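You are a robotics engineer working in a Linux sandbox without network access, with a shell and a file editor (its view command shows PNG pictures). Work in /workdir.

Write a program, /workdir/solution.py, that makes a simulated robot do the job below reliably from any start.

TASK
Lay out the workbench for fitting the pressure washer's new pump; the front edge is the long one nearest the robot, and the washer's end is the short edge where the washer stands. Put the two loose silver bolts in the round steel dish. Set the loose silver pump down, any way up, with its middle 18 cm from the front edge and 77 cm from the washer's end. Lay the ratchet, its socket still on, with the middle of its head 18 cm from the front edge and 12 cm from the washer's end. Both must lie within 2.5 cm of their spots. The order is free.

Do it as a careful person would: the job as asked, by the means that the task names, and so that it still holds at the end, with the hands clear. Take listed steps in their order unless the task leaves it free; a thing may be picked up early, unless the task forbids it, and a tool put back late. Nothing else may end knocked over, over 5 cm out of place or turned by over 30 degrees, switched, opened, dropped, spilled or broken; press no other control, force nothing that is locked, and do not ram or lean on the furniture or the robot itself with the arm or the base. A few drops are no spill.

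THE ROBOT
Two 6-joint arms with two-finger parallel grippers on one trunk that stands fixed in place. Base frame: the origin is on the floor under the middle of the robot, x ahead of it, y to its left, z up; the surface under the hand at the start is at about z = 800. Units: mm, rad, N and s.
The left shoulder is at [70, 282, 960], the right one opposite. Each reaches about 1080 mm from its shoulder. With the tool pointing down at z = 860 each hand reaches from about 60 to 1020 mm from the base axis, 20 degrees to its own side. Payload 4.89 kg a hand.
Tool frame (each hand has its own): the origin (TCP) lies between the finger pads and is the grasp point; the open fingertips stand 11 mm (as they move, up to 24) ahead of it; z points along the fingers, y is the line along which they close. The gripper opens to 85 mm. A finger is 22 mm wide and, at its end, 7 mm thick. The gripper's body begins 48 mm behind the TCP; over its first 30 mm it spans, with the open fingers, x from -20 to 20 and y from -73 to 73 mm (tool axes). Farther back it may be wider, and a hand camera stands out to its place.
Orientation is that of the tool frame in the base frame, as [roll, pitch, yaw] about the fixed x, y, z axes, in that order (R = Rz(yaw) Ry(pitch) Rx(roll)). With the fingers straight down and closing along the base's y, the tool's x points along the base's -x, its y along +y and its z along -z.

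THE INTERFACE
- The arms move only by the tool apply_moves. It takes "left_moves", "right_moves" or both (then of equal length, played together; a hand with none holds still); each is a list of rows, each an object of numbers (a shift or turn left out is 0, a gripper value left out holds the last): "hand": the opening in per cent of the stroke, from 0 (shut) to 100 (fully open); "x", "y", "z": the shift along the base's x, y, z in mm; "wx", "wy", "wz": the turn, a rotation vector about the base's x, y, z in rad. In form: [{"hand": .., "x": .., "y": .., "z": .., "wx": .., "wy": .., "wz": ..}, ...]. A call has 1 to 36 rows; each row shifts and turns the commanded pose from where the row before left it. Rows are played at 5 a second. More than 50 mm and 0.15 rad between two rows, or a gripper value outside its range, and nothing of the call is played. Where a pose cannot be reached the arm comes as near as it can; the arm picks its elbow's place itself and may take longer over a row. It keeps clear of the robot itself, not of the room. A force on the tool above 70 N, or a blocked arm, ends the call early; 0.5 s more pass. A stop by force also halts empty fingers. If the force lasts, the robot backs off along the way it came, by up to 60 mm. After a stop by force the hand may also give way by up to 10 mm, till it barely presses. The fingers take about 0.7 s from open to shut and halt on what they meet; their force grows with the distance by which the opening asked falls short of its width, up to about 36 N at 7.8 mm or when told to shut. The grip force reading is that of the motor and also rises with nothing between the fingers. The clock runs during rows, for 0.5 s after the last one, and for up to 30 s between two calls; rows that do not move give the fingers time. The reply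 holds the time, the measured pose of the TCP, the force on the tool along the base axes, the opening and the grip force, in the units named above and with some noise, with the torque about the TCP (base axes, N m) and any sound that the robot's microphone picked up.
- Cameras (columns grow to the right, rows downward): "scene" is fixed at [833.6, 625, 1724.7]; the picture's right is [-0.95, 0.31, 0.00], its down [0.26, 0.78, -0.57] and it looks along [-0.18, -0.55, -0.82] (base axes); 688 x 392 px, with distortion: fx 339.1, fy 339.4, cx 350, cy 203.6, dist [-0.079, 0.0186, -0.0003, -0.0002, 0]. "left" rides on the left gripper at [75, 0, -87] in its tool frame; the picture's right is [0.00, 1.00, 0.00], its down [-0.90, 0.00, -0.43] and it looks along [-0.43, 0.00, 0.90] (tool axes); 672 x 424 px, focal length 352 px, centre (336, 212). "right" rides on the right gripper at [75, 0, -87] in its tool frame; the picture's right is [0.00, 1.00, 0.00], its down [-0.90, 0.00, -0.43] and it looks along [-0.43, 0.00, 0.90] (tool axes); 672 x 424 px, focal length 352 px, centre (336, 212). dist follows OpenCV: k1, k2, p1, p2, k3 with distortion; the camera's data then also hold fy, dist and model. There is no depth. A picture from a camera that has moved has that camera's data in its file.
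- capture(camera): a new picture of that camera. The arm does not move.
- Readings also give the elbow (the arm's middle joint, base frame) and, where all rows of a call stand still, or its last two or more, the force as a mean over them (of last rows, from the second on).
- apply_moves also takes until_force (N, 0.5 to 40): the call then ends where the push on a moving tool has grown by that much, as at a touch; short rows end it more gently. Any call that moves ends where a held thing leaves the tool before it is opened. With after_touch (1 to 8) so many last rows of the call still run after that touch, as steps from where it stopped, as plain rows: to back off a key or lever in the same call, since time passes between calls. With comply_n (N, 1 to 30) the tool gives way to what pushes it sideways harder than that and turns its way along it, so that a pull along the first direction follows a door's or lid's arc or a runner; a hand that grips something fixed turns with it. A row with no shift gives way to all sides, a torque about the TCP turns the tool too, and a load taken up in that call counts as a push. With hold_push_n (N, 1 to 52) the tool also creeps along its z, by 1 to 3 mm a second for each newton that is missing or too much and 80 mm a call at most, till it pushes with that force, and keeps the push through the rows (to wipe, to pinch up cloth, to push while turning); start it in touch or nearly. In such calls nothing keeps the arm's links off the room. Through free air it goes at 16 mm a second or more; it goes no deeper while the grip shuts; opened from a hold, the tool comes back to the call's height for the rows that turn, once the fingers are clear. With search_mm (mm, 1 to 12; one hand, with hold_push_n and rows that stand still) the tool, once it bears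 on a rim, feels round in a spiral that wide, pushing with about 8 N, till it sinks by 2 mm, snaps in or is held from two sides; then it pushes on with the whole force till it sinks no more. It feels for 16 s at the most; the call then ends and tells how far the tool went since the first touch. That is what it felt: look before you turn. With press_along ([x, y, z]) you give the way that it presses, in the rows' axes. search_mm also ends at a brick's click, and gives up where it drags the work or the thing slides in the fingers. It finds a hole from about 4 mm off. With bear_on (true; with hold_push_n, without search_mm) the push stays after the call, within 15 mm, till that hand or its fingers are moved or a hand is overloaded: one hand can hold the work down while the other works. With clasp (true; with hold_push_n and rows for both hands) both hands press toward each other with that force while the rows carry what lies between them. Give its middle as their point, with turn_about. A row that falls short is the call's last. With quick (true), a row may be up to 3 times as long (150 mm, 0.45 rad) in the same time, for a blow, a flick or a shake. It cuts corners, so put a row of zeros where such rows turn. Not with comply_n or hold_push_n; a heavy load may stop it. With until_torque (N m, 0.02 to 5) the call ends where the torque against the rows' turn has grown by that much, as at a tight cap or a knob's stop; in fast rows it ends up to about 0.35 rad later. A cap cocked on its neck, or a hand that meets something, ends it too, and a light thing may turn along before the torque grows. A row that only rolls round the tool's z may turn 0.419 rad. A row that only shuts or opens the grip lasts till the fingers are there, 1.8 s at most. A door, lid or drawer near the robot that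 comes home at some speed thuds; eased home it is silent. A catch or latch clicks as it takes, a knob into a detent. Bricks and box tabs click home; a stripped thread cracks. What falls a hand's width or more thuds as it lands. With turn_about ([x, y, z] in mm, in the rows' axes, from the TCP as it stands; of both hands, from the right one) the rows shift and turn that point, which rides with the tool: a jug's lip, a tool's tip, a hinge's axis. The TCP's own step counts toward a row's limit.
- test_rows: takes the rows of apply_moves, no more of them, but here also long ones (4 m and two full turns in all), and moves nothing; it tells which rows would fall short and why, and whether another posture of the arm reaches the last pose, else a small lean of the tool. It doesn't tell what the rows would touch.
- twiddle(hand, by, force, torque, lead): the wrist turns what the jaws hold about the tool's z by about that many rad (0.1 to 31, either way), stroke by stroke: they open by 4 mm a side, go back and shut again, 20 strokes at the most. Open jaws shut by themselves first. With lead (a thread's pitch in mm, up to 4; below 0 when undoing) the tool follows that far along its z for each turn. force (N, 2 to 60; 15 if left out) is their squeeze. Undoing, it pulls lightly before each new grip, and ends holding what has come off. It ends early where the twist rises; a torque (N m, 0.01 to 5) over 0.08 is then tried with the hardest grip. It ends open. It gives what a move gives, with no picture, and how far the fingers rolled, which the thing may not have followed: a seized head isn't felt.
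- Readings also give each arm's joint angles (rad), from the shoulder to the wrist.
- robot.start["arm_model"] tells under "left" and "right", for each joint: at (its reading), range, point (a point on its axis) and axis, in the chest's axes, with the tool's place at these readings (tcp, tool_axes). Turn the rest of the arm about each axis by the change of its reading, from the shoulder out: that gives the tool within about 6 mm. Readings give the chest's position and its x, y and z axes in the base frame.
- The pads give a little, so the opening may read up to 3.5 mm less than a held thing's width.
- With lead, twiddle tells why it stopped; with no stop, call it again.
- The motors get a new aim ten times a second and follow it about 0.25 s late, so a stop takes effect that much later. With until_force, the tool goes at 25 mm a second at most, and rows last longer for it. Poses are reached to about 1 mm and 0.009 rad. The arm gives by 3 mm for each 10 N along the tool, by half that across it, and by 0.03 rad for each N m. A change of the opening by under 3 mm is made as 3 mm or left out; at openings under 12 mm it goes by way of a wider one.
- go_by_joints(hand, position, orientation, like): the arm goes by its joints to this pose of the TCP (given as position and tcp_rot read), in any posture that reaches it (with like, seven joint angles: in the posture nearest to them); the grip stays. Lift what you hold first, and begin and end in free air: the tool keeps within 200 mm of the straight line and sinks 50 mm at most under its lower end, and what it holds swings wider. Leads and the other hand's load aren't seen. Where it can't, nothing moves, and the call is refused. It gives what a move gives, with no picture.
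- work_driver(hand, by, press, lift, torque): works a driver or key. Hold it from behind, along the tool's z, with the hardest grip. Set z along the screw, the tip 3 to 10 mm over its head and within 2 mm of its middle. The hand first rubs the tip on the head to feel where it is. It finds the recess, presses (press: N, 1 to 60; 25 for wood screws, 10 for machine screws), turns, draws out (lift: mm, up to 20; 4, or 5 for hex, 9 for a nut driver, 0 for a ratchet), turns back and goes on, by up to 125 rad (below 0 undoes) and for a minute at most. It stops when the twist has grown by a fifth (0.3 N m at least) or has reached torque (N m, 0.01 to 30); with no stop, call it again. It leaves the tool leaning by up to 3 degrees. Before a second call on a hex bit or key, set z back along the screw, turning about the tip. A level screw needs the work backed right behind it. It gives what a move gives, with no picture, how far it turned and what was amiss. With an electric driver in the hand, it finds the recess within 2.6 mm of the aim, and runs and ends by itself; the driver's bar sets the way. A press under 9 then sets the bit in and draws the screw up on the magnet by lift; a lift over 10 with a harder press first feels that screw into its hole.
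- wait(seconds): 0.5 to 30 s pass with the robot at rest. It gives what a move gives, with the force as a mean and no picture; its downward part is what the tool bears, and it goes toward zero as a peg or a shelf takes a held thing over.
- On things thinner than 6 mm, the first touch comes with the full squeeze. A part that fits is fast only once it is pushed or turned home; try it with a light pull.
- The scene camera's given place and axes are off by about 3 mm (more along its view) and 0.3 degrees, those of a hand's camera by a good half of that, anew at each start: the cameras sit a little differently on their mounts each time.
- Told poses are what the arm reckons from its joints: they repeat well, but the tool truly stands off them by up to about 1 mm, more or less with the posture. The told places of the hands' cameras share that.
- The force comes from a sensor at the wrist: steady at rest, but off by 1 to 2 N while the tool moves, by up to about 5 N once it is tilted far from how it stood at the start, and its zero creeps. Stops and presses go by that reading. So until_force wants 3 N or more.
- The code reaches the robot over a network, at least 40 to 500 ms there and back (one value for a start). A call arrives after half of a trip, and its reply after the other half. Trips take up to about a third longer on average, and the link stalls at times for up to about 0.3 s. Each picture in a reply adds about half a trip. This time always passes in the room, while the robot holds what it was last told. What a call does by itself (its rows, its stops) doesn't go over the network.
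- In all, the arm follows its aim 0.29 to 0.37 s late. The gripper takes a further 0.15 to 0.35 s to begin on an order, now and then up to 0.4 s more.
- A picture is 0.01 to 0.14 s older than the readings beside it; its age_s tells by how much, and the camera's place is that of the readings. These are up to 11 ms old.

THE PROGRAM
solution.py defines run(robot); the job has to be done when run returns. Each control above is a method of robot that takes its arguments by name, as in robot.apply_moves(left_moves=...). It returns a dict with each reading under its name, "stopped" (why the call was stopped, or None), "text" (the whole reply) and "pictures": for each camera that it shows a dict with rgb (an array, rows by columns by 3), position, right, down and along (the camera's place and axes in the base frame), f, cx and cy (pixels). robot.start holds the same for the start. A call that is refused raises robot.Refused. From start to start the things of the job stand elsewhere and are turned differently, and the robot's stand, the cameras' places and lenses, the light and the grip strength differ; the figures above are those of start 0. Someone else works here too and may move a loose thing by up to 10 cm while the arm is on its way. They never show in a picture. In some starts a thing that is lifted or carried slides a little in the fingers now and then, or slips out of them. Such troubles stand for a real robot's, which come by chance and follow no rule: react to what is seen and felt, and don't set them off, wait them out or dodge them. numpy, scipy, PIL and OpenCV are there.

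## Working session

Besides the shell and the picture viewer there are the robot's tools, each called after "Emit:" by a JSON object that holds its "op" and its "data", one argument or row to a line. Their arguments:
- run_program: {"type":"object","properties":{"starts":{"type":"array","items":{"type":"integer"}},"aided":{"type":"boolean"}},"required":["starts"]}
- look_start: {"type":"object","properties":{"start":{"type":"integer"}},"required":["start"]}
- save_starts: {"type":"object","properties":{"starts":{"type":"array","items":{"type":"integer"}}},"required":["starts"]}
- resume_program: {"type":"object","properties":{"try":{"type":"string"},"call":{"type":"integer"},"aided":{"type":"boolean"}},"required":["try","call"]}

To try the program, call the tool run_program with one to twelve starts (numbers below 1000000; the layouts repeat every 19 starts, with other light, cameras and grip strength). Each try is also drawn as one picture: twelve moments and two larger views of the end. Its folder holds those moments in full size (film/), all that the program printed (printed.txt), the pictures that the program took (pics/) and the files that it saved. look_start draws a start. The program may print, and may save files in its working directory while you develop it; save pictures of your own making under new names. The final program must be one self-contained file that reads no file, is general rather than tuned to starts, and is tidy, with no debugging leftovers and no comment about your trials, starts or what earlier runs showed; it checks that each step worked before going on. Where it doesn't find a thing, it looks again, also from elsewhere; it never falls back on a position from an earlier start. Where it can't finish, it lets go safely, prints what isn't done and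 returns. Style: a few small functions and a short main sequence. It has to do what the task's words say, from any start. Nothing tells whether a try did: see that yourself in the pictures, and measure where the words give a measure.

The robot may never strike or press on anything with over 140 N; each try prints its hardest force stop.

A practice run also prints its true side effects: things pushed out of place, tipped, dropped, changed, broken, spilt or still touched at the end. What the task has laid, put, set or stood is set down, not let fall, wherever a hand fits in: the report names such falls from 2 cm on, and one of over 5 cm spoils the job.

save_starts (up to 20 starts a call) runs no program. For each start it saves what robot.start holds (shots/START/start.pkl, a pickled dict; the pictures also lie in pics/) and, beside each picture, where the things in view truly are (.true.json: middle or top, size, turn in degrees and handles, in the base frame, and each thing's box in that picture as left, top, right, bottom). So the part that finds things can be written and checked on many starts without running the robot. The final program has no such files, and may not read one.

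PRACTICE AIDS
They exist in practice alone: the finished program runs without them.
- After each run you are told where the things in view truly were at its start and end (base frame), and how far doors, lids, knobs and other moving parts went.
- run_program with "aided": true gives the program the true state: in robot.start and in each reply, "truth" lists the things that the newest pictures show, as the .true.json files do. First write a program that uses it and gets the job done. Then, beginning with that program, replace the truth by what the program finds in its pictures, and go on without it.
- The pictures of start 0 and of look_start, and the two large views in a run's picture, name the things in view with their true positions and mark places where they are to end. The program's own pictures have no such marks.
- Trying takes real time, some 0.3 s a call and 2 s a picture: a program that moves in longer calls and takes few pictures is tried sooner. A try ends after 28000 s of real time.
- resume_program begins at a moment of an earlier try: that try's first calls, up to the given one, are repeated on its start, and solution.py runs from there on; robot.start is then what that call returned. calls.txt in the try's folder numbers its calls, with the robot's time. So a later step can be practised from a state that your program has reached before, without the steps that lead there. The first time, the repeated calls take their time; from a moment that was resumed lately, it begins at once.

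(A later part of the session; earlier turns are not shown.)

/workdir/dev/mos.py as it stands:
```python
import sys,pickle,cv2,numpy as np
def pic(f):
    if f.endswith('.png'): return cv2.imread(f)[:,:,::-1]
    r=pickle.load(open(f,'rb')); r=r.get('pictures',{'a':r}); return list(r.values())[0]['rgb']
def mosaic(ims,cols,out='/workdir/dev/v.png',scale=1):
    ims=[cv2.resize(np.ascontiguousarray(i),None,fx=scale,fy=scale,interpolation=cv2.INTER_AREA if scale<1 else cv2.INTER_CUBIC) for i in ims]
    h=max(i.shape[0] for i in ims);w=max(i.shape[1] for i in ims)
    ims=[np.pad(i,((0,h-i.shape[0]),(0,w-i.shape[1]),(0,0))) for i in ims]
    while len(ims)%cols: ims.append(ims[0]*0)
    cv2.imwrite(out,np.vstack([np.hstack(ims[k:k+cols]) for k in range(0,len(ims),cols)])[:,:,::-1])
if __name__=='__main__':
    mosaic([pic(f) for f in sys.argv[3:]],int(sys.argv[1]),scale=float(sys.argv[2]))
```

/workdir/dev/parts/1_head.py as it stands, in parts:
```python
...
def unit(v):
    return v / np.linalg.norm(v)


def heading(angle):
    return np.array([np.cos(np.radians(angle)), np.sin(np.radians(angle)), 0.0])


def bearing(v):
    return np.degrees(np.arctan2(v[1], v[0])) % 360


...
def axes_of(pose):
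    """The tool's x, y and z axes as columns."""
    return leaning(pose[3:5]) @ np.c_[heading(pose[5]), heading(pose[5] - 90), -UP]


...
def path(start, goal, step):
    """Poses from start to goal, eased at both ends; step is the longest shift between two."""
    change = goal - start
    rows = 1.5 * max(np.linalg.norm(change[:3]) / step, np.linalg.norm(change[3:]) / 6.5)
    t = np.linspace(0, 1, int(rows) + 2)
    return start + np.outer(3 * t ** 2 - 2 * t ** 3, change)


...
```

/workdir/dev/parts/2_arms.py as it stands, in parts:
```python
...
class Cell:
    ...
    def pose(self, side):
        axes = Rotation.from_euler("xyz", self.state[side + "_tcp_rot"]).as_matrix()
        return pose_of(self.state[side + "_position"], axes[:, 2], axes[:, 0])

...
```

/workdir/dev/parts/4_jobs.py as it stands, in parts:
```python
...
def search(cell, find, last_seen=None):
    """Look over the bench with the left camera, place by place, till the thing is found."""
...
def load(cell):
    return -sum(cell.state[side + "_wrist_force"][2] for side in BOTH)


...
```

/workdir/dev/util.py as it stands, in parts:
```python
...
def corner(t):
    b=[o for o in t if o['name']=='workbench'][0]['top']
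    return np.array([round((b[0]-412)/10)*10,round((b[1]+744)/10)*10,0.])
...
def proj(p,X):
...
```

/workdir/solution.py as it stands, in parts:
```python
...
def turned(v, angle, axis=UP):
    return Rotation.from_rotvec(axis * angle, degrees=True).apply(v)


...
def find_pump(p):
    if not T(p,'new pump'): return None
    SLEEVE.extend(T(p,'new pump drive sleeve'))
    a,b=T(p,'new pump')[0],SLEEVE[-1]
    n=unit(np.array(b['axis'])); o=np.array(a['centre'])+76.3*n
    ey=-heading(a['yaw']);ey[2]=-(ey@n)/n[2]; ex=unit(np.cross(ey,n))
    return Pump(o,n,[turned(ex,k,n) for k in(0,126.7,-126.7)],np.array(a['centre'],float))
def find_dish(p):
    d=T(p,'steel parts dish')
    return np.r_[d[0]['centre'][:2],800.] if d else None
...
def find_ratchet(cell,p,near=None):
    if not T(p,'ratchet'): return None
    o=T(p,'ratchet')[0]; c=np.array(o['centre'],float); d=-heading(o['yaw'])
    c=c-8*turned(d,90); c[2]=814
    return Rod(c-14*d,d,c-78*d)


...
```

Emit:
{"op": "run_program", "data": {
  "starts": [5,6,9,11,14,15],
  "aided": true
}}

```text
start 5: the program ran to its end; ended at 220 s after 108 calls; force stops 0; side effects: none; picture: runs/009_start5/film.png
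truly, at the start (base frame, mm): pump bolt middle [895.0, 337.0, 806.0], turned -138.0 degrees; steel parts dish middle [582.0, 152.0, 821.0], turned -105.0 degrees; pump bolt middle [982.0, 367.0, 806.0], turned 30.0 degrees; new pump middle [652.0, -97.0, 869.0], turned -86.0 degrees; workbench top [932.0, -274.0, 800.0], turned -90.0 degrees; ratchet middle [1040.0, 324.0, 813.0], turned -126.0 degrees; new pump drive sleeve middle [656.0, -88.0, 921.0], turned to 35.0 degrees (shut 0.0, open 360.0); new pump inlet nut middle [564.0, -135.0, 820.0], turned to 18.8 degrees (shut 0.0, open 360.0); hose coupler middle [993.0, 296.0, 1169.0], turned -135.0 degrees; new pump soap barb middle [620.0, -20.0, 855.0], slid to 0.0 (shut 0.0, open 0.0); socket middle [978.0, 269.0, 817.0], turned -126.0 degrees; right washer wheel middle [935.0, 36.0, 953.0], turned to 0.0 degrees (shut 0.0, open 360.0); fuel tank middle [1070.0, 178.0, 1192.0], slid to -0.0 (shut 0.0, open 0.0)
truly, at the end (base frame, mm): pump bolt middle [567.0, 143.0, 820.0], turned -139.0 degrees; steel parts dish middle [582.0, 152.0, 821.0], turned -105.0 degrees; pump bolt middle [593.0, 165.0, 820.0], turned 35.0 degrees; new pump middle [700.0, -295.0, 869.0], turned -89.0 degrees; ratchet middle [771.0, 384.0, 813.0], turned -156.0 degrees; ratchet reverse lever middle [721.0, 346.0, 817.0], turned to -25.0 degrees (shut -25.0, open 25.0); socket middle [690.0, 367.0, 817.0], turned -156.0 degrees; right washer wheel middle [935.0, 36.0, 953.0], turned to 0.0 degrees (shut 0.0, open 360.0); hose coupler middle [993.0, 296.0, 1169.0], turned -135.0 degrees
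truly, parts that move: new pump drive sleeve turns from 0 (shut) to 360 (open) degrees: 35 at the start, 35 to 35 on the way, 35 at the end; new pump inlet nut turns from 0 (shut) to 360 (open) degrees: 18.8 at the start, 18.8 to 31.1 on the way, 31.1 at the end; new pump soap barb slides from 0 (shut) to 0 (open) mm: 0 at the start, 0 to 0 on the way, 0 at the end; right washer wheel turns from 0 (shut) to 360 (open) degrees: 0 at the start, 0 to 0 on the way, 0 at the end; fuel tank slides from 0 (shut) to 0 (open) mm: -0 at the start, -0 to -0 on the way, -0 at the end; left washer wheel turns from 0 (shut) to 360 (open) degrees: 0 at the start, 0 to 0 on the way, 0 at the end; fuel valve turns from -25 (shut) to 25 (open) degrees: -25 at the start, -25 to -25 on the way, -25 at the end; ratchet reverse lever turns from -25 (shut) to 25 (open) degrees: -25 at the start, -25 to -25 on the way, -25 at the end
pump off [-48. 203.] tilt 10
pump off [0. 5.] tilt 9
lay_pump True 66.7
dish_bolt True 181.2
ratchet off [301. -94.]
ratchet off [ 3. -5.]
lay_ratchet True 220.3

start 6: the program crashed; ended at 235 s after 107 calls; force stops 0; side effects: none; picture: runs/009_start6/film.png
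truly, at the start (base frame, mm): pump bolt middle [795.0, 338.0, 806.0], turned -138.0 degrees; steel parts dish middle [506.0, 124.0, 821.0], turned -13.0 degrees; pump bolt middle [882.0, 368.0, 806.0], turned 30.0 degrees; new pump middle [536.0, -69.0, 869.0], turned -86.0 degrees; workbench top [833.0, -273.0, 800.0], turned -90.0 degrees; ratchet middle [940.0, 324.0, 813.0], turned -126.0 degrees; new pump drive sleeve middle [540.0, -60.0, 921.0], turned to 35.0 degrees (shut 0.0, open 360.0); new pump inlet nut middle [448.0, -107.0, 820.0], turned to 18.7 degrees (shut 0.0, open 360.0); hose coupler middle [893.0, 296.0, 1169.0], turned -135.0 degrees; right washer wheel middle [835.0, 37.0, 953.0], turned to 0.0 degrees (shut 0.0, open 360.0); socket middle [878.0, 270.0, 817.0], turned -126.0 degrees; socket middle [815.0, -270.0, 813.0], turned -115.0 degrees
truly, at the end (base frame, mm): pump bolt middle [491.0, 114.0, 820.0], turned -140.0 degrees; steel parts dish middle [506.0, 124.0, 821.0], turned -13.0 degrees; pump bolt middle [518.0, 137.0, 820.0], turned 35.0 degrees; new pump middle [599.0, -297.0, 869.0], turned -88.0 degrees; ratchet middle [681.0, 383.0, 813.0], turned -155.0 degrees; ratchet reverse lever middle [632.0, 345.0, 817.0], turned to -25.0 degrees (shut -25.0, open 25.0); socket middle [600.0, 365.0, 817.0], turned -155.0 degrees; new pump drive sleeve middle [603.0, -289.0, 922.0], turned to 35.0 degrees (shut 0.0, open 360.0); hose coupler middle [893.0, 296.0, 1169.0], turned -135.0 degrees; right washer wheel middle [835.0, 37.0, 953.0], turned to 0.0 degrees (shut 0.0, open 360.0); old pump middle [1043.0, 159.0, 937.0], turned -135.0 degrees; socket middle [819.0, -306.0, 813.0], turned -95.0 degrees
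truly, parts that move: new pump drive sleeve turns from 0 (shut) to 360 (open) degrees: 35 at the start, 35 to 35 on the way, 35 at the end; new pump inlet nut turns from 0 (shut) to 360 (open) degrees: 18.7 at the start, 18.7 to 31.2 on the way, 31.2 at the end; right washer wheel turns from 0 (shut) to 360 (open) degrees: 0 at the start, 0 to 0 on the way, 0 at the end; fuel tank slides from 0 (shut) to 0 (open) mm: -0 at the start, -0 to -0 on the way, -0 at the end; new pump soap barb slides from 0 (shut) to 0 (open) mm: 0 at the start, 0 to 0 on the way, 0 at the end; left washer wheel turns from 0 (shut) to 360 (open) degrees: 0 at the start, 0 to 0 on the way, 0 at the end; ratchet reverse lever turns from -25 (shut) to 25 (open) degrees: -25 at the start, -25 to -25 on the way, -25 at the end; old pump inlet nut turns from 0 (shut) to 360 (open) degrees: -0 at the start, -0 to -0 on the way, -0 at the end
pump off [-64. 231.] tilt 10
pump off [-1.  3.] tilt 9
lay_pump True 67.8
dish_bolt True 191.5
ratchet off [301. -94.]
lay_ratchet: the left hand fell short of a pose
Traceback (most recent call last):
  File "solution.py", line 503, in carry_out
    if job(cell):
       ~~~^^^^^^
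  File "solution.py", line 492, in lay_ratchet
    cell.move("left", cell.first_with_room(poses), 20)
    ~~~~~~~~~^^^^^^^^^^^^^^^^^^^^^^^^^^^^^^^^^^^^^^^^^
  File "solution.py", line 165, in move
    raise Setback(f"the {side} hand fell short of a pose")
<run_path>.Setback: the left hand fell short of a pose

During handling of the above exception, another exception occurred:

Traceback (most recent call last):
  File "solution.py", line 543, in run
    _run(robot)
    ~~~~^^^^^^^
  File "solution.py", line 516, in run
    print(job.__name__, carry_out(cell, job), cell.state["time_s"])
                        ~~~~~~~~~^^^^^^^^^^^
  File "solution.py", line 507, in carry_out
    let_go(cell)
    ~~~~~~^^^^^^
  File "solution.py", line 431, in let_go
    cell.move(side, drawn_back(cell.pose(side), 75), 20)
    ~~~~~~~~~^^^^^^^^^^^^^^^^^^^^^^^^^^^^^^^^^^^^^^^^^^^
  File "solution.py", line 165, in move
    raise Setback(f"the {side} hand fell short of a pose")
<run_path>.Setback: the left hand fell short of a pose

start 9: the program ran to its end; ended at 288 s after 134 calls; force stops 0; side effects: none; picture: runs/009_start9/film.png
truly, at the start (base frame, mm): pump bolt middle [845.0, 237.0, 806.0], turned -138.0 degrees; steel parts dish middle [562.0, 8.0, 821.0], turned 76.0 degrees; pump bolt middle [932.0, 267.0, 806.0], turned 30.0 degrees; new pump middle [584.0, -225.0, 869.0], turned -86.0 degrees; workbench top [882.0, -374.0, 800.0], turned -90.0 degrees; ratchet middle [990.0, 224.0, 813.0], turned -126.0 degrees; new pump drive sleeve middle [587.0, -216.0, 921.0], turned to 35.0 degrees (shut 0.0, open 360.0); new pump inlet nut middle [496.0, -263.0, 820.0], turned to 18.9 degrees (shut 0.0, open 360.0); new pump soap barb middle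 [552.0, -148.0, 855.0], slid to 0.0 (shut 0.0, open 0.0); hose coupler middle [943.0, 196.0, 1169.0], turned -135.0 degrees; socket middle [865.0, -370.0, 813.0], turned -115.0 degrees; spanner middle [600.0, -650.0, 804.0], turned -90.0 degrees; extension bar middle [752.0, -600.0, 807.0], turned 2.0 degrees; socket middle [869.0, -406.0, 813.0], turned -95.0 degrees; socket middle [865.0, -442.0, 813.0], turned -75.0 degrees
truly, at the end (base frame, mm): pump bolt middle [547.0, 0.0, 820.0], turned -140.0 degrees; steel parts dish middle [562.0, 8.0, 821.0], turned 76.0 degrees; pump bolt middle [574.0, 22.0, 820.0], turned 35.0 degrees; new pump middle [650.0, -394.0, 869.0], turned -87.0 degrees; ratchet middle [720.0, 284.0, 813.0], turned -157.0 degrees; ratchet reverse lever middle [669.0, 248.0, 817.0], turned to -25.0 degrees (shut -25.0, open 25.0); socket middle [638.0, 269.0, 817.0], turned -157.0 degrees; new pump drive sleeve middle [653.0, -386.0, 922.0], turned to 35.0 degrees (shut 0.0, open 360.0); right washer wheel middle [885.0, -64.0, 953.0], turned to 0.0 degrees (shut 0.0, open 360.0); hose coupler middle [943.0, 196.0, 1169.0], turned -135.0 degrees; old pump inlet nut middle [1016.0, 103.0, 876.0], turned to -0.0 degrees (shut 0.0, open 360.0)
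truly, parts that move: new pump drive sleeve turns from 0 (shut) to 360 (open) degrees: 35 at the start, 35 to 35 on the way, 35 at the end; new pump inlet nut turns from 0 (shut) to 360 (open) degrees: 18.9 at the start, 18.9 to 31 on the way, 31 at the end; new pump soap barb slides from 0 (shut) to 0 (open) mm: 0 at the start, 0 to 0 on the way, 0 at the end; right washer wheel turns from 0 (shut) to 360 (open) degrees: 0 at the start, 0 to 0 on the way, 0 at the end; fuel tank slides from 0 (shut) to 0 (open) mm: -0 at the start, -0 to -0 on the way, -0 at the end; old pump inlet nut turns from 0 (shut) to 360 (open) degrees: -0 at the start, -0 to -0 on the way, -0 at the end; engine switch turns from 0 (shut) to 90 (open) degrees: 0 at the start, 0 to 0 on the way, 0 at the end; left washer wheel turns from 0 (shut) to 360 (open) degrees: 0 at the start, 0 to 0 on the way, 0 at the end
pump off [-66. 175.] tilt 10
pump off [11. 14.] tilt 17
pump off [0. 6.] tilt 9
lay_pump True 120.6
dish_bolt True 240.6
ratchet off [301. -94.]
ratchet off [ 1. -4.]
lay_ratchet True 287.5

start 11: the program ran to its end; ended at 249 s after 108 calls; force stops 0; side effects: none; picture: runs/009_start11/film.png
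truly, at the start (base frame, mm): pump bolt middle [795.0, 238.0, 806.0], turned -138.0 degrees; steel parts dish middle [524.0, 21.0, 821.0], turned -21.0 degrees; pump bolt middle [882.0, 267.0, 806.0], turned 30.0 degrees; new pump middle [621.0, -256.0, 869.0], turned -86.0 degrees; workbench top [832.0, -374.0, 800.0], turned -90.0 degrees; ratchet middle [940.0, 224.0, 813.0], turned -126.0 degrees; new pump drive sleeve middle [624.0, -247.0, 921.0], turned to 35.0 degrees (shut 0.0, open 360.0); hose coupler middle [893.0, 196.0, 1169.0], turned -135.0 degrees; new pump inlet nut middle [533.0, -294.0, 820.0], turned to 18.7 degrees (shut 0.0, open 360.0); new pump soap barb middle [589.0, -179.0, 855.0], slid to 0.0 (shut 0.0, open 0.0); socket middle [878.0, 169.0, 817.0], turned -126.0 degrees; right washer wheel middle [835.0, -64.0, 953.0], turned to 0.0 degrees (shut 0.0, open 360.0); fuel tank middle [970.0, 78.0, 1192.0], slid to -0.0 (shut 0.0, open 0.0); fuel cap middle [968.0, 75.0, 1272.0], turned -135.0 degrees; pressure hose middle [954.0, 196.0, 1360.0]; old pump inlet nut middle [966.0, 103.0, 876.0], turned to -0.0 degrees (shut 0.0, open 360.0)
truly, at the end (base frame, mm): pump bolt middle [509.0, 12.0, 820.0], turned -140.0 degrees; steel parts dish middle [524.0, 21.0, 821.0], turned -21.0 degrees; pump bolt middle [535.0, 35.0, 820.0], turned 36.0 degrees; new pump middle [602.0, -392.0, 869.0], turned -88.0 degrees; ratchet middle [670.0, 286.0, 813.0], turned -157.0 degrees; ratchet reverse lever middle [620.0, 249.0, 817.0], turned to -25.0 degrees (shut -25.0, open 25.0); socket middle [589.0, 270.0, 817.0], turned -157.0 degrees; new pump drive sleeve middle [605.0, -384.0, 922.0], turned to 35.0 degrees (shut 0.0, open 360.0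); right washer wheel middle [835.0, -64.0, 953.0], turned to 0.0 degrees (shut 0.0, open 360.0); hose coupler middle [893.0, 196.0, 1169.0], turned -135.0 degrees; new pump inlet nut middle [513.0, -428.0, 818.0], turned to 31.1 degrees (shut 0.0, open 360.0); old pump inlet nut middle [966.0, 103.0, 876.0], turned to -0.0 degrees (shut 0.0, open 360.0)
truly, parts that move: new pump drive sleeve turns from 0 (shut) to 360 (open) degrees: 35 at the start, 35 to 35 on the way, 35 at the end; new pump inlet nut turns from 0 (shut) to 360 (open) degrees: 18.7 at the start, 18.7 to 31.1 on the way, 31.1 at the end; new pump soap barb slides from 0 (shut) to 0 (open) mm: 0 at the start, 0 to 0 on the way, 0 at the end; right washer wheel turns from 0 (shut) to 360 (open) degrees: 0 at the start, 0 to 0 on the way, 0 at the end; fuel tank slides from 0 (shut) to 0 (open) mm: -0 at the start, -0 to -0 on the way, -0 at the end; old pump inlet nut turns from 0 (shut) to 360 (open) degrees: -0 at the start, -0 to -0 on the way, -0 at the end; left washer wheel turns from 0 (shut) to 360 (open) degrees: 0 at the start, 0 to 0 on the way, 0 at the end; ratchet reverse lever turns from -25 (shut) to 25 (open) degrees: -25 at the start, -25 to -25 on the way, -25 at the end
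pump off [ 21. 144.] tilt 10
pump off [2. 8.] tilt 9
lay_pump True 71.3
dish_bolt True 199.0
ratchet off [301. -94.]
ratchet off [ 1. -2.]
lay_ratchet True 248.7

start 14: the program crashed; ended at 255 s after 108 calls; force stops 0; side effects: none; picture: runs/009_start14/film.png
truly, at the start (base frame, mm): pump bolt middle [845.0, 387.0, 806.0], turned -138.0 degrees; steel parts dish middle [623.0, 130.0, 821.0], turned 99.0 degrees; pump bolt middle [932.0, 417.0, 806.0], turned 30.0 degrees; new pump middle [595.0, -106.0, 869.0], turned -86.0 degrees; workbench top [882.0, -224.0, 800.0], turned -90.0 degrees; ratchet middle [990.0, 374.0, 813.0], turned -126.0 degrees; new pump drive sleeve middle [599.0, -97.0, 921.0], turned to 35.0 degrees (shut 0.0, open 360.0); new pump inlet nut middle [507.0, -144.0, 820.0], turned to 18.8 degrees (shut 0.0, open 360.0); socket middle [865.0, -220.0, 813.0], turned -115.0 degrees; socket middle [869.0, -256.0, 813.0], turned -95.0 degrees; socket middle [865.0, -292.0, 813.0], turned -75.0 degrees; extension bar middle [752.0, -450.0, 807.0], turned 2.0 degrees; spanner middle [600.0, -500.0, 804.0], turned -90.0 degrees; socket middle [869.0, -328.0, 813.0], turned -55.0 degrees; right washer wheel middle [885.0, 86.0, 953.0], turned to 0.0 degrees (shut 0.0, open 360.0); hose coupler middle [943.0, 346.0, 1169.0], turned -135.0 degrees
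truly, at the end (base frame, mm): pump bolt middle [607.0, 122.0, 820.0], turned -140.0 degrees; steel parts dish middle [623.0, 130.0, 821.0], turned 99.0 degrees; pump bolt middle [634.0, 143.0, 820.0], turned 35.0 degrees; new pump middle [651.0, -241.0, 869.0], turned -85.0 degrees; ratchet middle [749.0, 427.0, 812.0], turned -155.0 degrees; ratchet reverse lever middle [699.0, 390.0, 821.0], turned to -25.0 degrees (shut -25.0, open 25.0); socket middle [668.0, 409.0, 813.0], turned -155.0 degrees; new pump drive sleeve middle [654.0, -233.0, 922.0], turned to 35.0 degrees (shut 0.0, open 360.0); new pump soap barb middle [619.0, -164.0, 855.0], slid to 0.0 (shut 0.0, open 0.0); right washer wheel middle [885.0, 86.0, 953.0], turned to 0.0 degrees (shut 0.0, open 360.0); hose coupler middle [943.0, 346.0, 1169.0], turned -135.0 degrees; old pump inlet nut middle [1016.0, 253.0, 876.0], turned to -0.0 degrees (shut 0.0, open 360.0); new pump inlet nut middle [565.0, -280.0, 818.0], turned to 31.0 degrees (shut 0.0, open 360.0); socket middle [865.0, -292.0, 813.0], turned -75.0 degrees; old pump middle [1093.0, 209.0, 937.0], turned -135.0 degrees; fuel tank middle [1020.0, 228.0, 1192.0], slid to -0.0 (shut 0.0, open 0.0)
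truly, parts that move: new pump drive sleeve turns from 0 (shut) to 360 (open) degrees: 35 at the start, 35 to 35 on the way, 35 at the end; new pump inlet nut turns from 0 (shut) to 360 (open) degrees: 18.8 at the start, 18.8 to 31 on the way, 31 at the end; right washer wheel turns from 0 (shut) to 360 (open) degrees: 0 at the start, 0 to 0 on the way, 0 at the end; new pump soap barb slides from 0 (shut) to 0 (open) mm: 0 at the start, 0 to 0 on the way, 0 at the end; fuel tank slides from 0 (shut) to 0 (open) mm: -0 at the start, -0 to -0 on the way, -0 at the end; old pump inlet nut turns from 0 (shut) to 360 (open) degrees: -0 at the start, -0 to -0 on the way, -0 at the end; left washer wheel turns from 0 (shut) to 360 (open) degrees: 0 at the start, 0 to 0 on the way, 0 at the end; ratchet reverse lever turns from -25 (shut) to 25 (open) degrees: -25 at the start, -25 to -25 on the way, -25 at the end
pump off [-55. 144.] tilt 10
pump off [1. 9.] tilt 9
lay_pump True 74.9
dish_bolt True 207.9
ratchet off [301. -94.]
lay_ratchet: the left hand fell short of a pose
Traceback (most recent call last):
  File "solution.py", line 503, in carry_out
    if job(cell):
       ~~~^^^^^^
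  File "solution.py", line 492, in lay_ratchet
    cell.move("left", cell.first_with_room(poses), 20)
    ~~~~~~~~~^^^^^^^^^^^^^^^^^^^^^^^^^^^^^^^^^^^^^^^^^
  File "solution.py", line 165, in move
    raise Setback(f"the {side} hand fell short of a pose")
<run_path>.Setback: the left hand fell short of a pose

During handling of the above exception, another exception occurred:

Traceback (most recent call last):
  File "solution.py", line 543, in run
    _run(robot)
    ~~~~^^^^^^^
  File "solution.py", line 516, in run
    print(job.__name__, carry_out(cell, job), cell.state["time_s"])
                        ~~~~~~~~~^^^^^^^^^^^
  File "solution.py", line 507, in carry_out
    let_go(cell)
    ~~~~~~^^^^^^
  File "solution.py", line 431, in let_go
    cell.move(side, drawn_back(cell.pose(side), 75), 20)
    ~~~~~~~~~^^^^^^^^^^^^^^^^^^^^^^^^^^^^^^^^^^^^^^^^^^^
  File "solution.py", line 165, in move
    raise Setback(f"the {side} hand fell short of a pose")
<run_path>.Setback: the left hand fell short of a pose

start 15: the program ran to its end; ended at 291 s after 134 calls; force stops 0; side effects: none; picture: runs/009_start15/film.png
truly, at the start (base frame, mm): pump bolt middle [795.0, 238.0, 806.0], turned -138.0 degrees; steel parts dish middle [486.0, 27.0, 821.0], turned -157.0 degrees; pump bolt middle [882.0, 267.0, 806.0], turned 30.0 degrees; new pump middle [531.0, -176.0, 869.0], turned -86.0 degrees; workbench top [832.0, -374.0, 800.0], turned -90.0 degrees; ratchet middle [940.0, 224.0, 813.0], turned -126.0 degrees; new pump drive sleeve middle [535.0, -167.0, 921.0], turned to 35.0 degrees (shut 0.0, open 360.0); socket middle [815.0, -370.0, 813.0], turned -115.0 degrees; socket middle [819.0, -406.0, 813.0], turned -95.0 degrees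; right washer wheel middle [835.0, -64.0, 953.0], turned to 0.0 degrees (shut 0.0, open 360.0); socket middle [815.0, -442.0, 813.0], turned -75.0 degrees; new pump soap barb middle [499.0, -99.0, 855.0], slid to 0.0 (shut 0.0, open 0.0); socket middle [819.0, -478.0, 813.0], turned -55.0 degrees; new pump inlet nut middle [443.0, -214.0, 820.0], turned to 18.7 degrees (shut 0.0, open 360.0); hose coupler middle [893.0, 196.0, 1169.0], turned -135.0 degrees; extension bar middle [702.0, -600.0, 807.0], turned 2.0 degrees
truly, at the end (base frame, mm): pump bolt middle [470.0, 18.0, 820.0], turned -140.0 degrees; steel parts dish middle [486.0, 27.0, 821.0], turned -157.0 degrees; pump bolt middle [498.0, 41.0, 820.0], turned 36.0 degrees; new pump middle [599.0, -392.0, 869.0], turned -87.0 degrees; ratchet middle [670.0, 286.0, 813.0], turned -157.0 degrees; ratchet reverse lever middle [619.0, 249.0, 817.0], turned to -25.0 degrees (shut -25.0, open 25.0); socket middle [589.0, 271.0, 817.0], turned -157.0 degrees; new pump drive sleeve middle [603.0, -384.0, 922.0], turned to 35.0 degrees (shut 0.0, open 360.0); right washer wheel middle [835.0, -64.0, 953.0], turned to 0.0 degrees (shut 0.0, open 360.0); hose coupler middle [893.0, 196.0, 1169.0], turned -135.0 degrees; new pump inlet nut middle [511.0, -428.0, 818.0], turned to 30.6 degrees (shut 0.0, open 360.0); old pump inlet nut middle [966.0, 103.0, 876.0], turned to -0.0 degrees (shut 0.0, open 360.0)
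truly, parts that move: new pump drive sleeve turns from 0 (shut) to 360 (open) degrees: 35 at the start, 35 to 35 on the way, 35 at the end; right washer wheel turns from 0 (shut) to 360 (open) degrees: 0 at the start, 0 to 0 on the way, 0 at the end; new pump soap barb slides from 0 (shut) to 0 (open) mm: 0 at the start, 0 to 0 on the way, 0 at the end; new pump inlet nut turns from 0 (shut) to 360 (open) degrees: 18.7 at the start, 18.6 to 31.1 on the way, 30.6 at the end; fuel tank slides from 0 (shut) to 0 (open) mm: -0 at the start, -0 to -0 on the way, -0 at the end; old pump inlet nut turns from 0 (shut) to 360 (open) degrees: -0 at the start, -0 to -0 on the way, -0 at the end; old pump soap barb slides from 0 (shut) to 0 (open) mm: -0 at the start, -0 to -0 on the way, -0 at the end; left engine lug slides from 0 (shut) to 0 (open) mm: 0 at the start, 0 to 0 on the way, 0 at the end
pump off [-69. 224.] tilt 10
pump off [10. 16.] tilt 17
pump off [-1.  8.] tilt 9
lay_pump True 123.3
dish_bolt True 243.7
ratchet off [301. -94.]
ratchet off [ 1. -2.]
lay_ratchet True 291.2
```

```bash
cd /workdir; tail -12 runs/009_start6/log.txt | cut -c1-130; tail -9 runs/009_start6/calls.txt | cut -c1-420; python3 - <<'E'
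import numpy as np, solution as S
def q7(pose):
    axes=S.axes_of(pose); wrist = pose[:3] - 242 * axes[:, 2]
    radius = max(135, np.linalg.norm((wrist - S.LEFT_BASE)[:2]))
    plane = S.bearing(wrist - S.LEFT_BASE) + np.degrees(np.arcsin(134 / radius))
    k=S.unit(np.cross(axes[:,2],S.heading(plane+90)))
    return np.degrees(np.arccos(-k@axes[:,0]))
for p in ([709.9,334,850.7,-4.9,-24.3,21.5],[524.2,197.6,1095.7,0,0,180],[695.1,295.5,935.6,32.6,11.7,19.1]): print(q7(np.array(p)))
import re
for l in open('runs/009_start6/log.txt').readlines()[-10:]:
    p=np.array(re.search(r'l \[(.*?)\]',l).group(1).split(),float); print(round(q7(p),1),end=' ')
E
```

```text
 214.8 feel   pick_up       l [937.1 314.7 829.9   4.1 -24.5  50.9] F[0.1 0.5 1.8] T[-0.01  0.04 -0.01] w30.8 stopped in row 11 (l
 216.4 shift  pick_up       l [937.2 314.8 832.3   4.2 -24.6  50.9] F[0.  0.3 0.6] T[-0.05 -0.03  0.01] w30.8 
 218.2 grip   pick_up       l [937.2 314.8 832.    4.3 -24.5  50.9] F[0.2 0.3 0.9] T[ 0.06 -0.03  0.  ] w12.2 
 220.5 shift  lay_ratchet   l [937.7 315.  850.    4.3 -24.4  50.9] F[ 0.5  1.  -2.6] T[-0.1   0.04 -0.06] w12.2 
 225.1 move   lay_ratchet   l [680.3 377.2 849.8  -7.6 -23.6  23.6] F[ 0.6 -0.1 -2.7] T[ 0.01  0.   -0.03] w12.2 
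 226.2 move   lay_ratchet   l [677.1 376.5 849.9  -7.6 -23.1  23.7] F[ 0.6 -0.3 -2.3] T[ 0.08  0.01 -0.04] w12.2 
 227.2 move   lay_ratchet   l [674.  376.5 849.8  -7.7 -23.2  23.7] F[ 0.6 -0.6 -2.8] T[ 0.07  0.01 -0.04] w12.2 
 229.1 grip   let_go        l [674.1 376.4 849.8  -7.7 -23.2  23.7] F[ 0.5 -0.6 -0.5] T[ 0.01  0.04 -0.04] w25.9 
 230.7 shift  let_go        l [673.9 376.5 852.6  -7.6 -23.1  23.7] F[ 0.2 -0.4  0.1] T[ 0.02 -0.02 -0.03] w25.9 
 232.3 move   let_go        l [680.4 392.3 895.7  -7.6 -22.6  24.3] F[ 0.3 -0.2 -0.7] T[-0.06  0.   -0.01] w25.9 
 233.8 move   let_go        l [684.2 399.9 914.   -7.4 -22.4  25.2] F[ 0.2 -0.3  0.1] T[-0.01 -0.02  0.  ] w25.9 
 234.8 move   let_go        l [683.8 401.1 915.9  -7.4 -22.4  25.2] F[-0.3 -0.3  0. ] T[ 0.01 -0.08  0.01] w25.9 
99 220.5 s apply_moves
100 225.1 s apply_moves
101 226.2 s apply_moves
102 227.2 s apply_moves
103 229.1 s apply_moves
104 230.7 s apply_moves
105 232.3 s apply_moves
106 233.8 s apply_moves
107 234.8 s apply_moves
173.31632562309002
10.509472356501773
160.6244745634792
137.6 137.6 175.6 175.2 175.4 175.4 175.3 175.7 175.2 175.3 
```

```bash
cd /workdir
F=""; for s in 5 6 9 11 14 15; do F="$F $(ls runs/009_start$s/*_l_take_pump.pkl | head -1) $(ls runs/009_start$s/*_l_search.pkl | head -1) $(ls runs/009_start$s/*_l_pick_up.pkl | sed -n 2p) $(ls runs/009_start$s/*_r_locate_dish.pkl | tail -1)"; done; python3 dev/mos.py 4 0.6 $F
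```

```text
(no output)
```

View /workdir/dev/v.png

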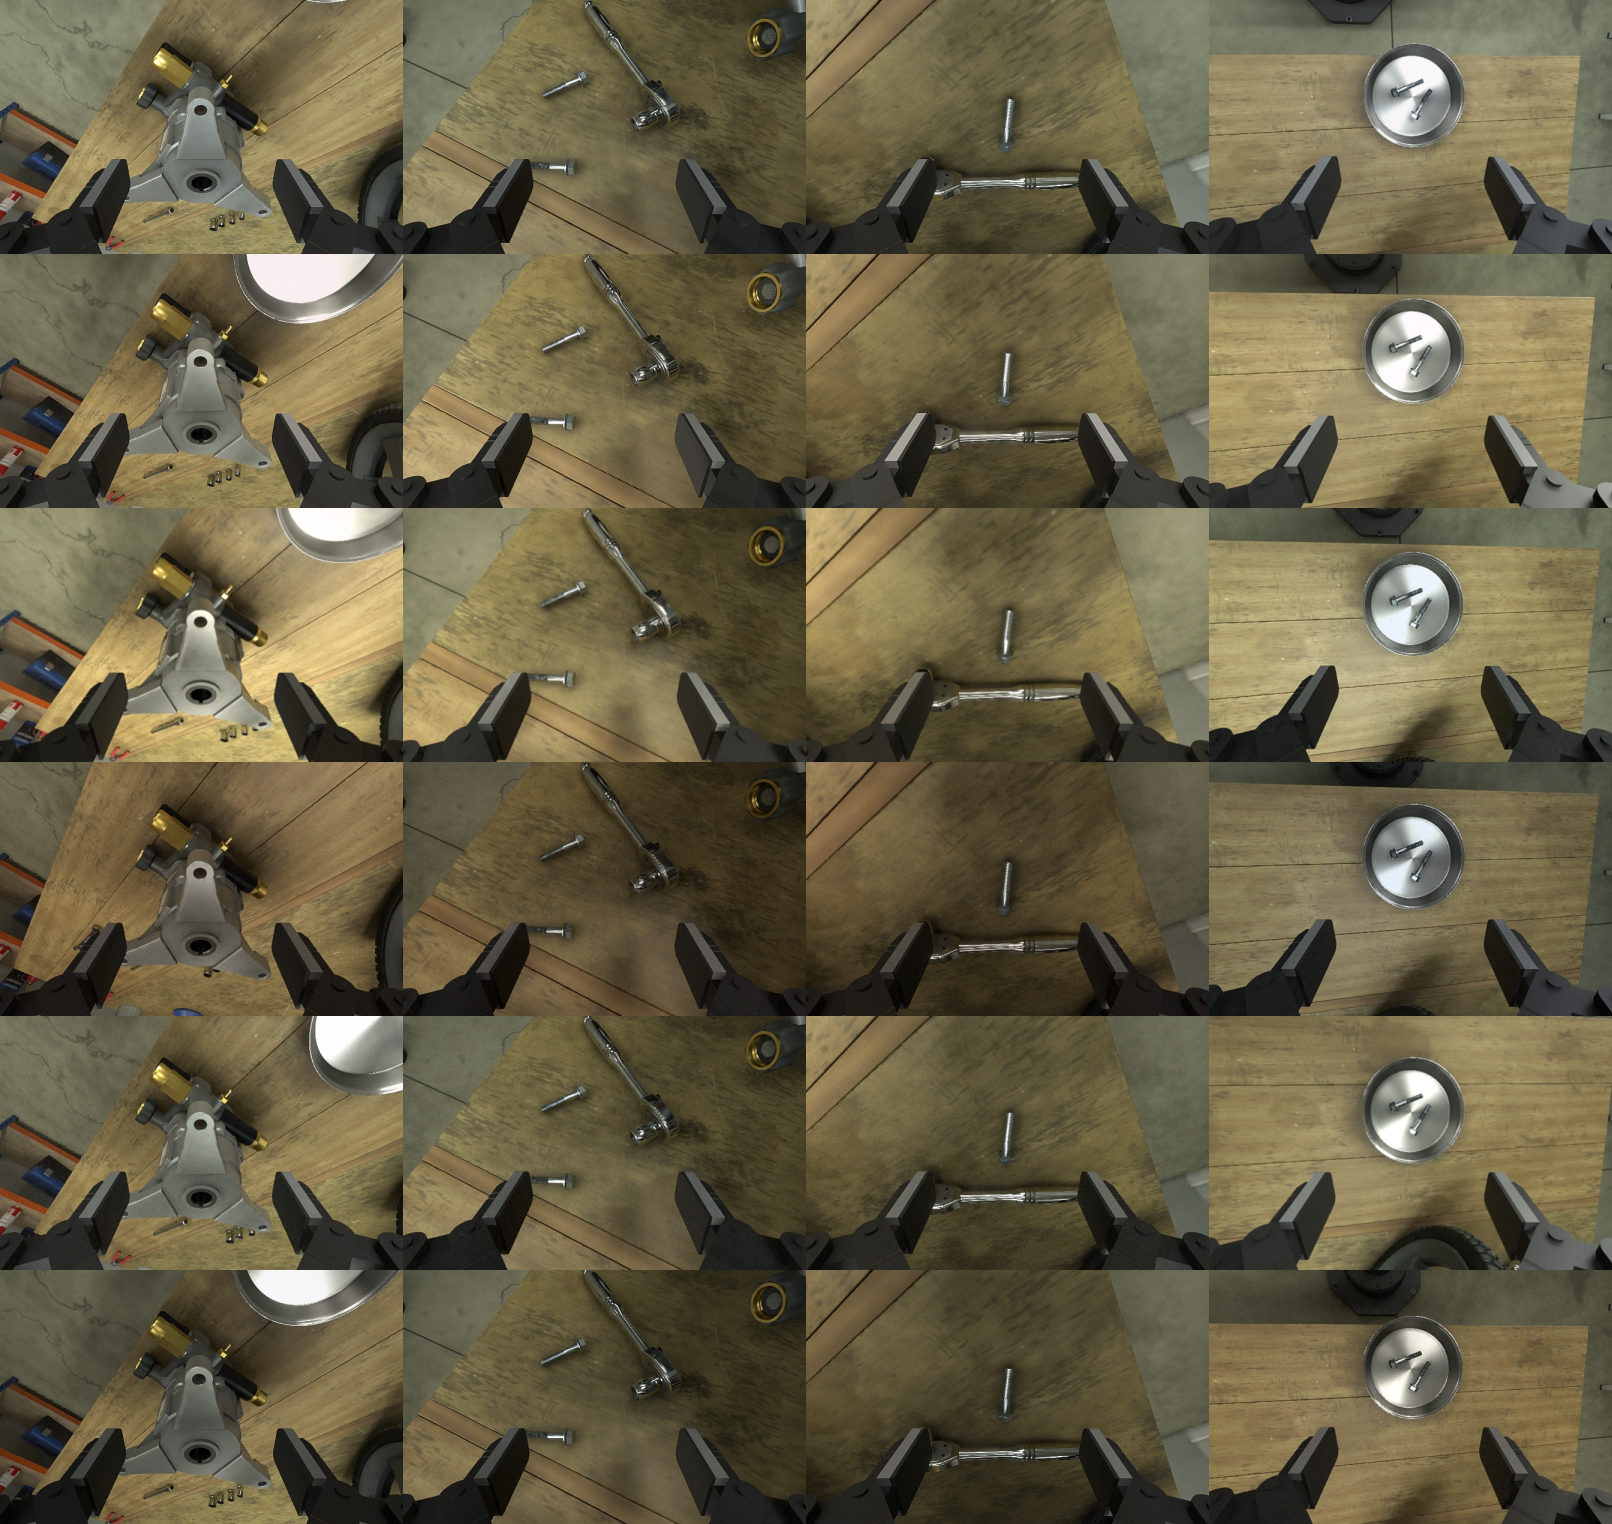

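```bash
cd /workdir; cat > dev/feat.py <<'E'
import sys,glob,pickle; sys.path.insert(0,'dev')
import numpy as np, cv2
from mos import mosaic
def rect(p,c,z,half,s=1.):
    g=np.arange(-half,half+s/2,s); X,Y=np.meshgrid(c[0]+g,c[1]+g)
    P=(np.dstack([X,Y,X*0+z])-p['position'])@np.array([p['right'],p['down'],p['along']]).T
    x,y=P[...,0]/P[...,2],P[...,1]/P[...,2]
    im=cv2.remap(p['rgb'],(x*p['f']+p['cx']).astype('f'),(y*p['f']+p['cy']).astype('f'),cv2.INTER_CUBIC)
    return im
def feats(im):
    f=cv2.GaussianBlur(im.astype('f'),(0,0),.8)+6
    Y=np.log((f[...,0]+f[...,1])/2/f[...,2]); L=np.log(f.mean(2)+6)
    gx,gy=cv2.Sobel(L,-1,1,0)/8,cv2.Sobel(L,-1,0,1)/8
    return Y,np.hypot(gx,gy)
if __name__=='__main__':
    ims=[]
    for s in(11,9,5):
        for pat,k in(('l_search',0),('l_pick_up',2)):
            p=pickle.load(open(sorted(glob.glob(f'runs/009_start{s}/*{pat}.pkl'))[k],'rb'))
            im=rect(p,p['corner'][:2]+(470,-150),810,130)
            Y,G=feats(im); print(s,np.percentile(Y[im.sum(2)>0],[1,10,50,90]).round(2))
            ims+=[im,cv2.cvtColor(np.clip(200-Y*220,0,255).astype('u1'),cv2.COLOR_GRAY2RGB),cv2.cvtColor(np.clip(G*1000,0,255).astype('u1'),cv2.COLOR_GRAY2RGB)]
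    mosaic(ims,6,scale=1)
E
python3 dev/feat.py
```

```text
11 [0.07 0.36 0.51 0.58]
11 [0.08 0.33 0.46 0.56]
9 [0.08 0.36 0.48 0.54]
9 [0.07 0.28 0.44 0.53]
5 [-0.    0.3   0.4   0.46]
5 [0.01 0.1  0.37 0.46]
```

View /workdir/dev/v.png

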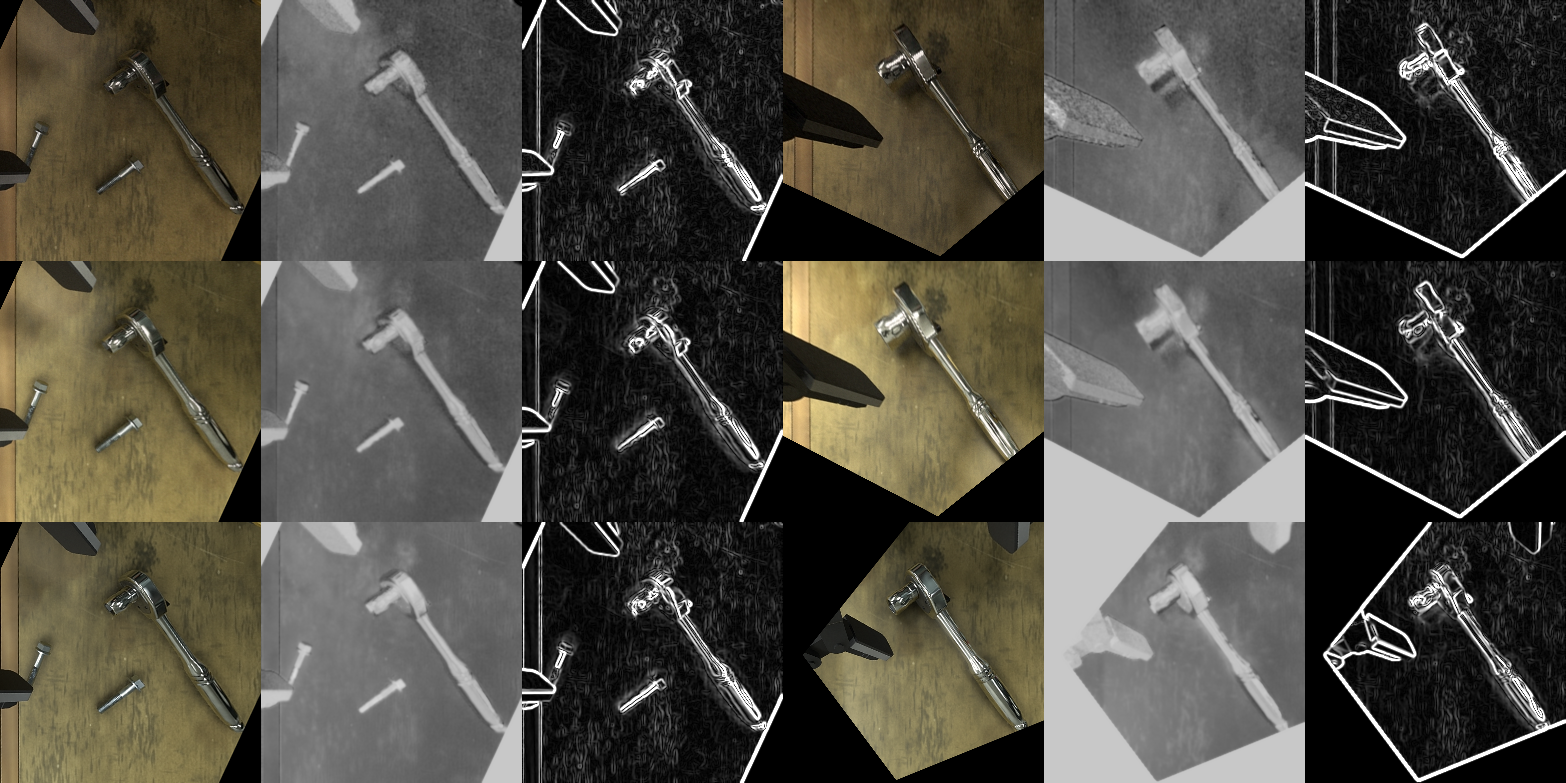

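```bash
cd /workdir; cat > dev/a.py <<'E'
import sys,glob,pickle; sys.path.insert(0,'dev')
from util import *; from feat import *
def Yat(p,X,r=12):
    uv=proj(p,X)[0]
    if not(r<uv[0]<672-r and r<uv[1]<424-r) or (uv[1]>250 and abs(uv[0]-336)>105): return np.nan
    f=p['rgb'][int(uv[1])-r:int(uv[1])+r,int(uv[0])-r:int(uv[0])+r].reshape(-1,3).astype(float)+6
    return np.median(np.log((f[:,0]+f[:,1])/2/f[:,2]))
for i in range(19):
    s,t=load(i); c=corner(t); p=s['pictures']['left']; q=s['pictures']['right']; d=[o for o in t if 'dish' in o['name']]
    print(i,' '.join('%s %.2f'%(n,Yat(pp,X,r)) for n,pp,X,r in(('plank',p,c+(150,-130,800),12),('rear',p,c+(420,-200,800),6),('floor',p,c+(120,60,800),10),('dish',p,np.array(d[0]['centre']) if d else c,6),('plankR',q,c+(220,-800,800),8))),end=' | ' if i%2==0 else '\n')
p=pickle.load(open('runs/008_start4/v02_r_locate_pump.pkl','rb'))
T={o['name']:o for o in p['truth']}
import solution as S
pm=S.find_pump(p); g=np.arange(-115,115,.4); X,Y=np.meshgrid(g,g); ey=np.cross(pm.axis,pm.ears[0])
uv=proj(p,(pm.top+X[...,None]*pm.ears[0]+Y[...,None]*ey).reshape(-1,3)).reshape(*X.shape,2).astype('f')
a=cv2.remap(p['rgb'],uv[...,0],uv[...,1],cv2.INTER_CUBIC)
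def grid(a,s,st=20):
    a=a.copy(); h=a.shape[0]//2
    for k in range(-120,121,st):
        for j in range(-120,121,st): cv2.circle(a,(int(h+k/s),int(h+j/s)),2 if k==0 or j==0 else 1,(255,0,0),-1)
    return a
p=pickle.load(open('runs/008_start4/v21_l_search.pkl','rb')); r=S.find_ratchet(None,p)
P=r.head+78*r.direction+X[...,None]*r.direction+Y[...,None]*S.turned(r.direction,90)
uv=proj(p,P.reshape(-1,3)).reshape(*X.shape,2).astype('f'); b=cv2.remap(p['rgb'],uv[...,0],uv[...,1],cv2.INTER_CUBIC)
p=pickle.load(open('runs/008_start4/v18_l_dish_bolt.pkl','rb')); d=S.find_dish(p)
c=rect(p,d,820,115,.4)
mosaic([grid(a,.4),grid(b,.4),grid(c,.4)],3)
E
python3 dev/a.py
```

```text
0 plank 0.38 rear 0.42 floor 0.20 dish 0.01 plankR 0.34 | 1 plank 0.39 rear 0.41 floor 0.19 dish 0.00 plankR 0.35
2 plank 0.36 rear 0.43 floor 0.20 dish 0.04 plankR nan | 3 plank 0.38 rear 0.47 floor 0.24 dish 0.11 plankR 0.40
4 plank 0.39 rear 0.40 floor 0.19 dish 0.04 plankR nan | 5 plank 0.37 rear 0.42 floor 0.17 dish 0.02 plankR 0.36
6 plank 0.41 rear 0.48 floor 0.23 dish 0.07 plankR 0.43 | 7 plank 0.40 rear 0.45 floor 0.21 dish 0.05 plankR 0.38
8 plank 0.45 rear 0.46 floor 0.23 dish 0.08 plankR 0.36 | 9 plank 0.41 rear 0.47 floor 0.27 dish 0.03 plankR 0.32
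10 plank nan rear 0.41 floor nan dish nan plankR 0.39 | 11 plank 0.44 rear 0.48 floor 0.27 dish 0.10 plankR 0.31
12 plank 0.43 rear 0.51 floor 0.27 dish nan plankR nan | 13 plank 0.41 rear 0.42 floor 0.19 dish 0.01 plankR 0.39
14 plank 0.45 rear 0.48 floor 0.22 dish 0.04 plankR 0.41 | 15 plank 0.44 rear 0.45 floor 0.22 dish 0.06 plankR 0.44
16 plank 0.34 rear 0.38 floor 0.15 dish -0.01 plankR 0.39 | 17 plank 0.40 rear 0.41 floor nan dish nan plankR 0.35
18 plank 0.46 rear 0.49 floor 0.25 dish 0.05 plankR nan | 
```

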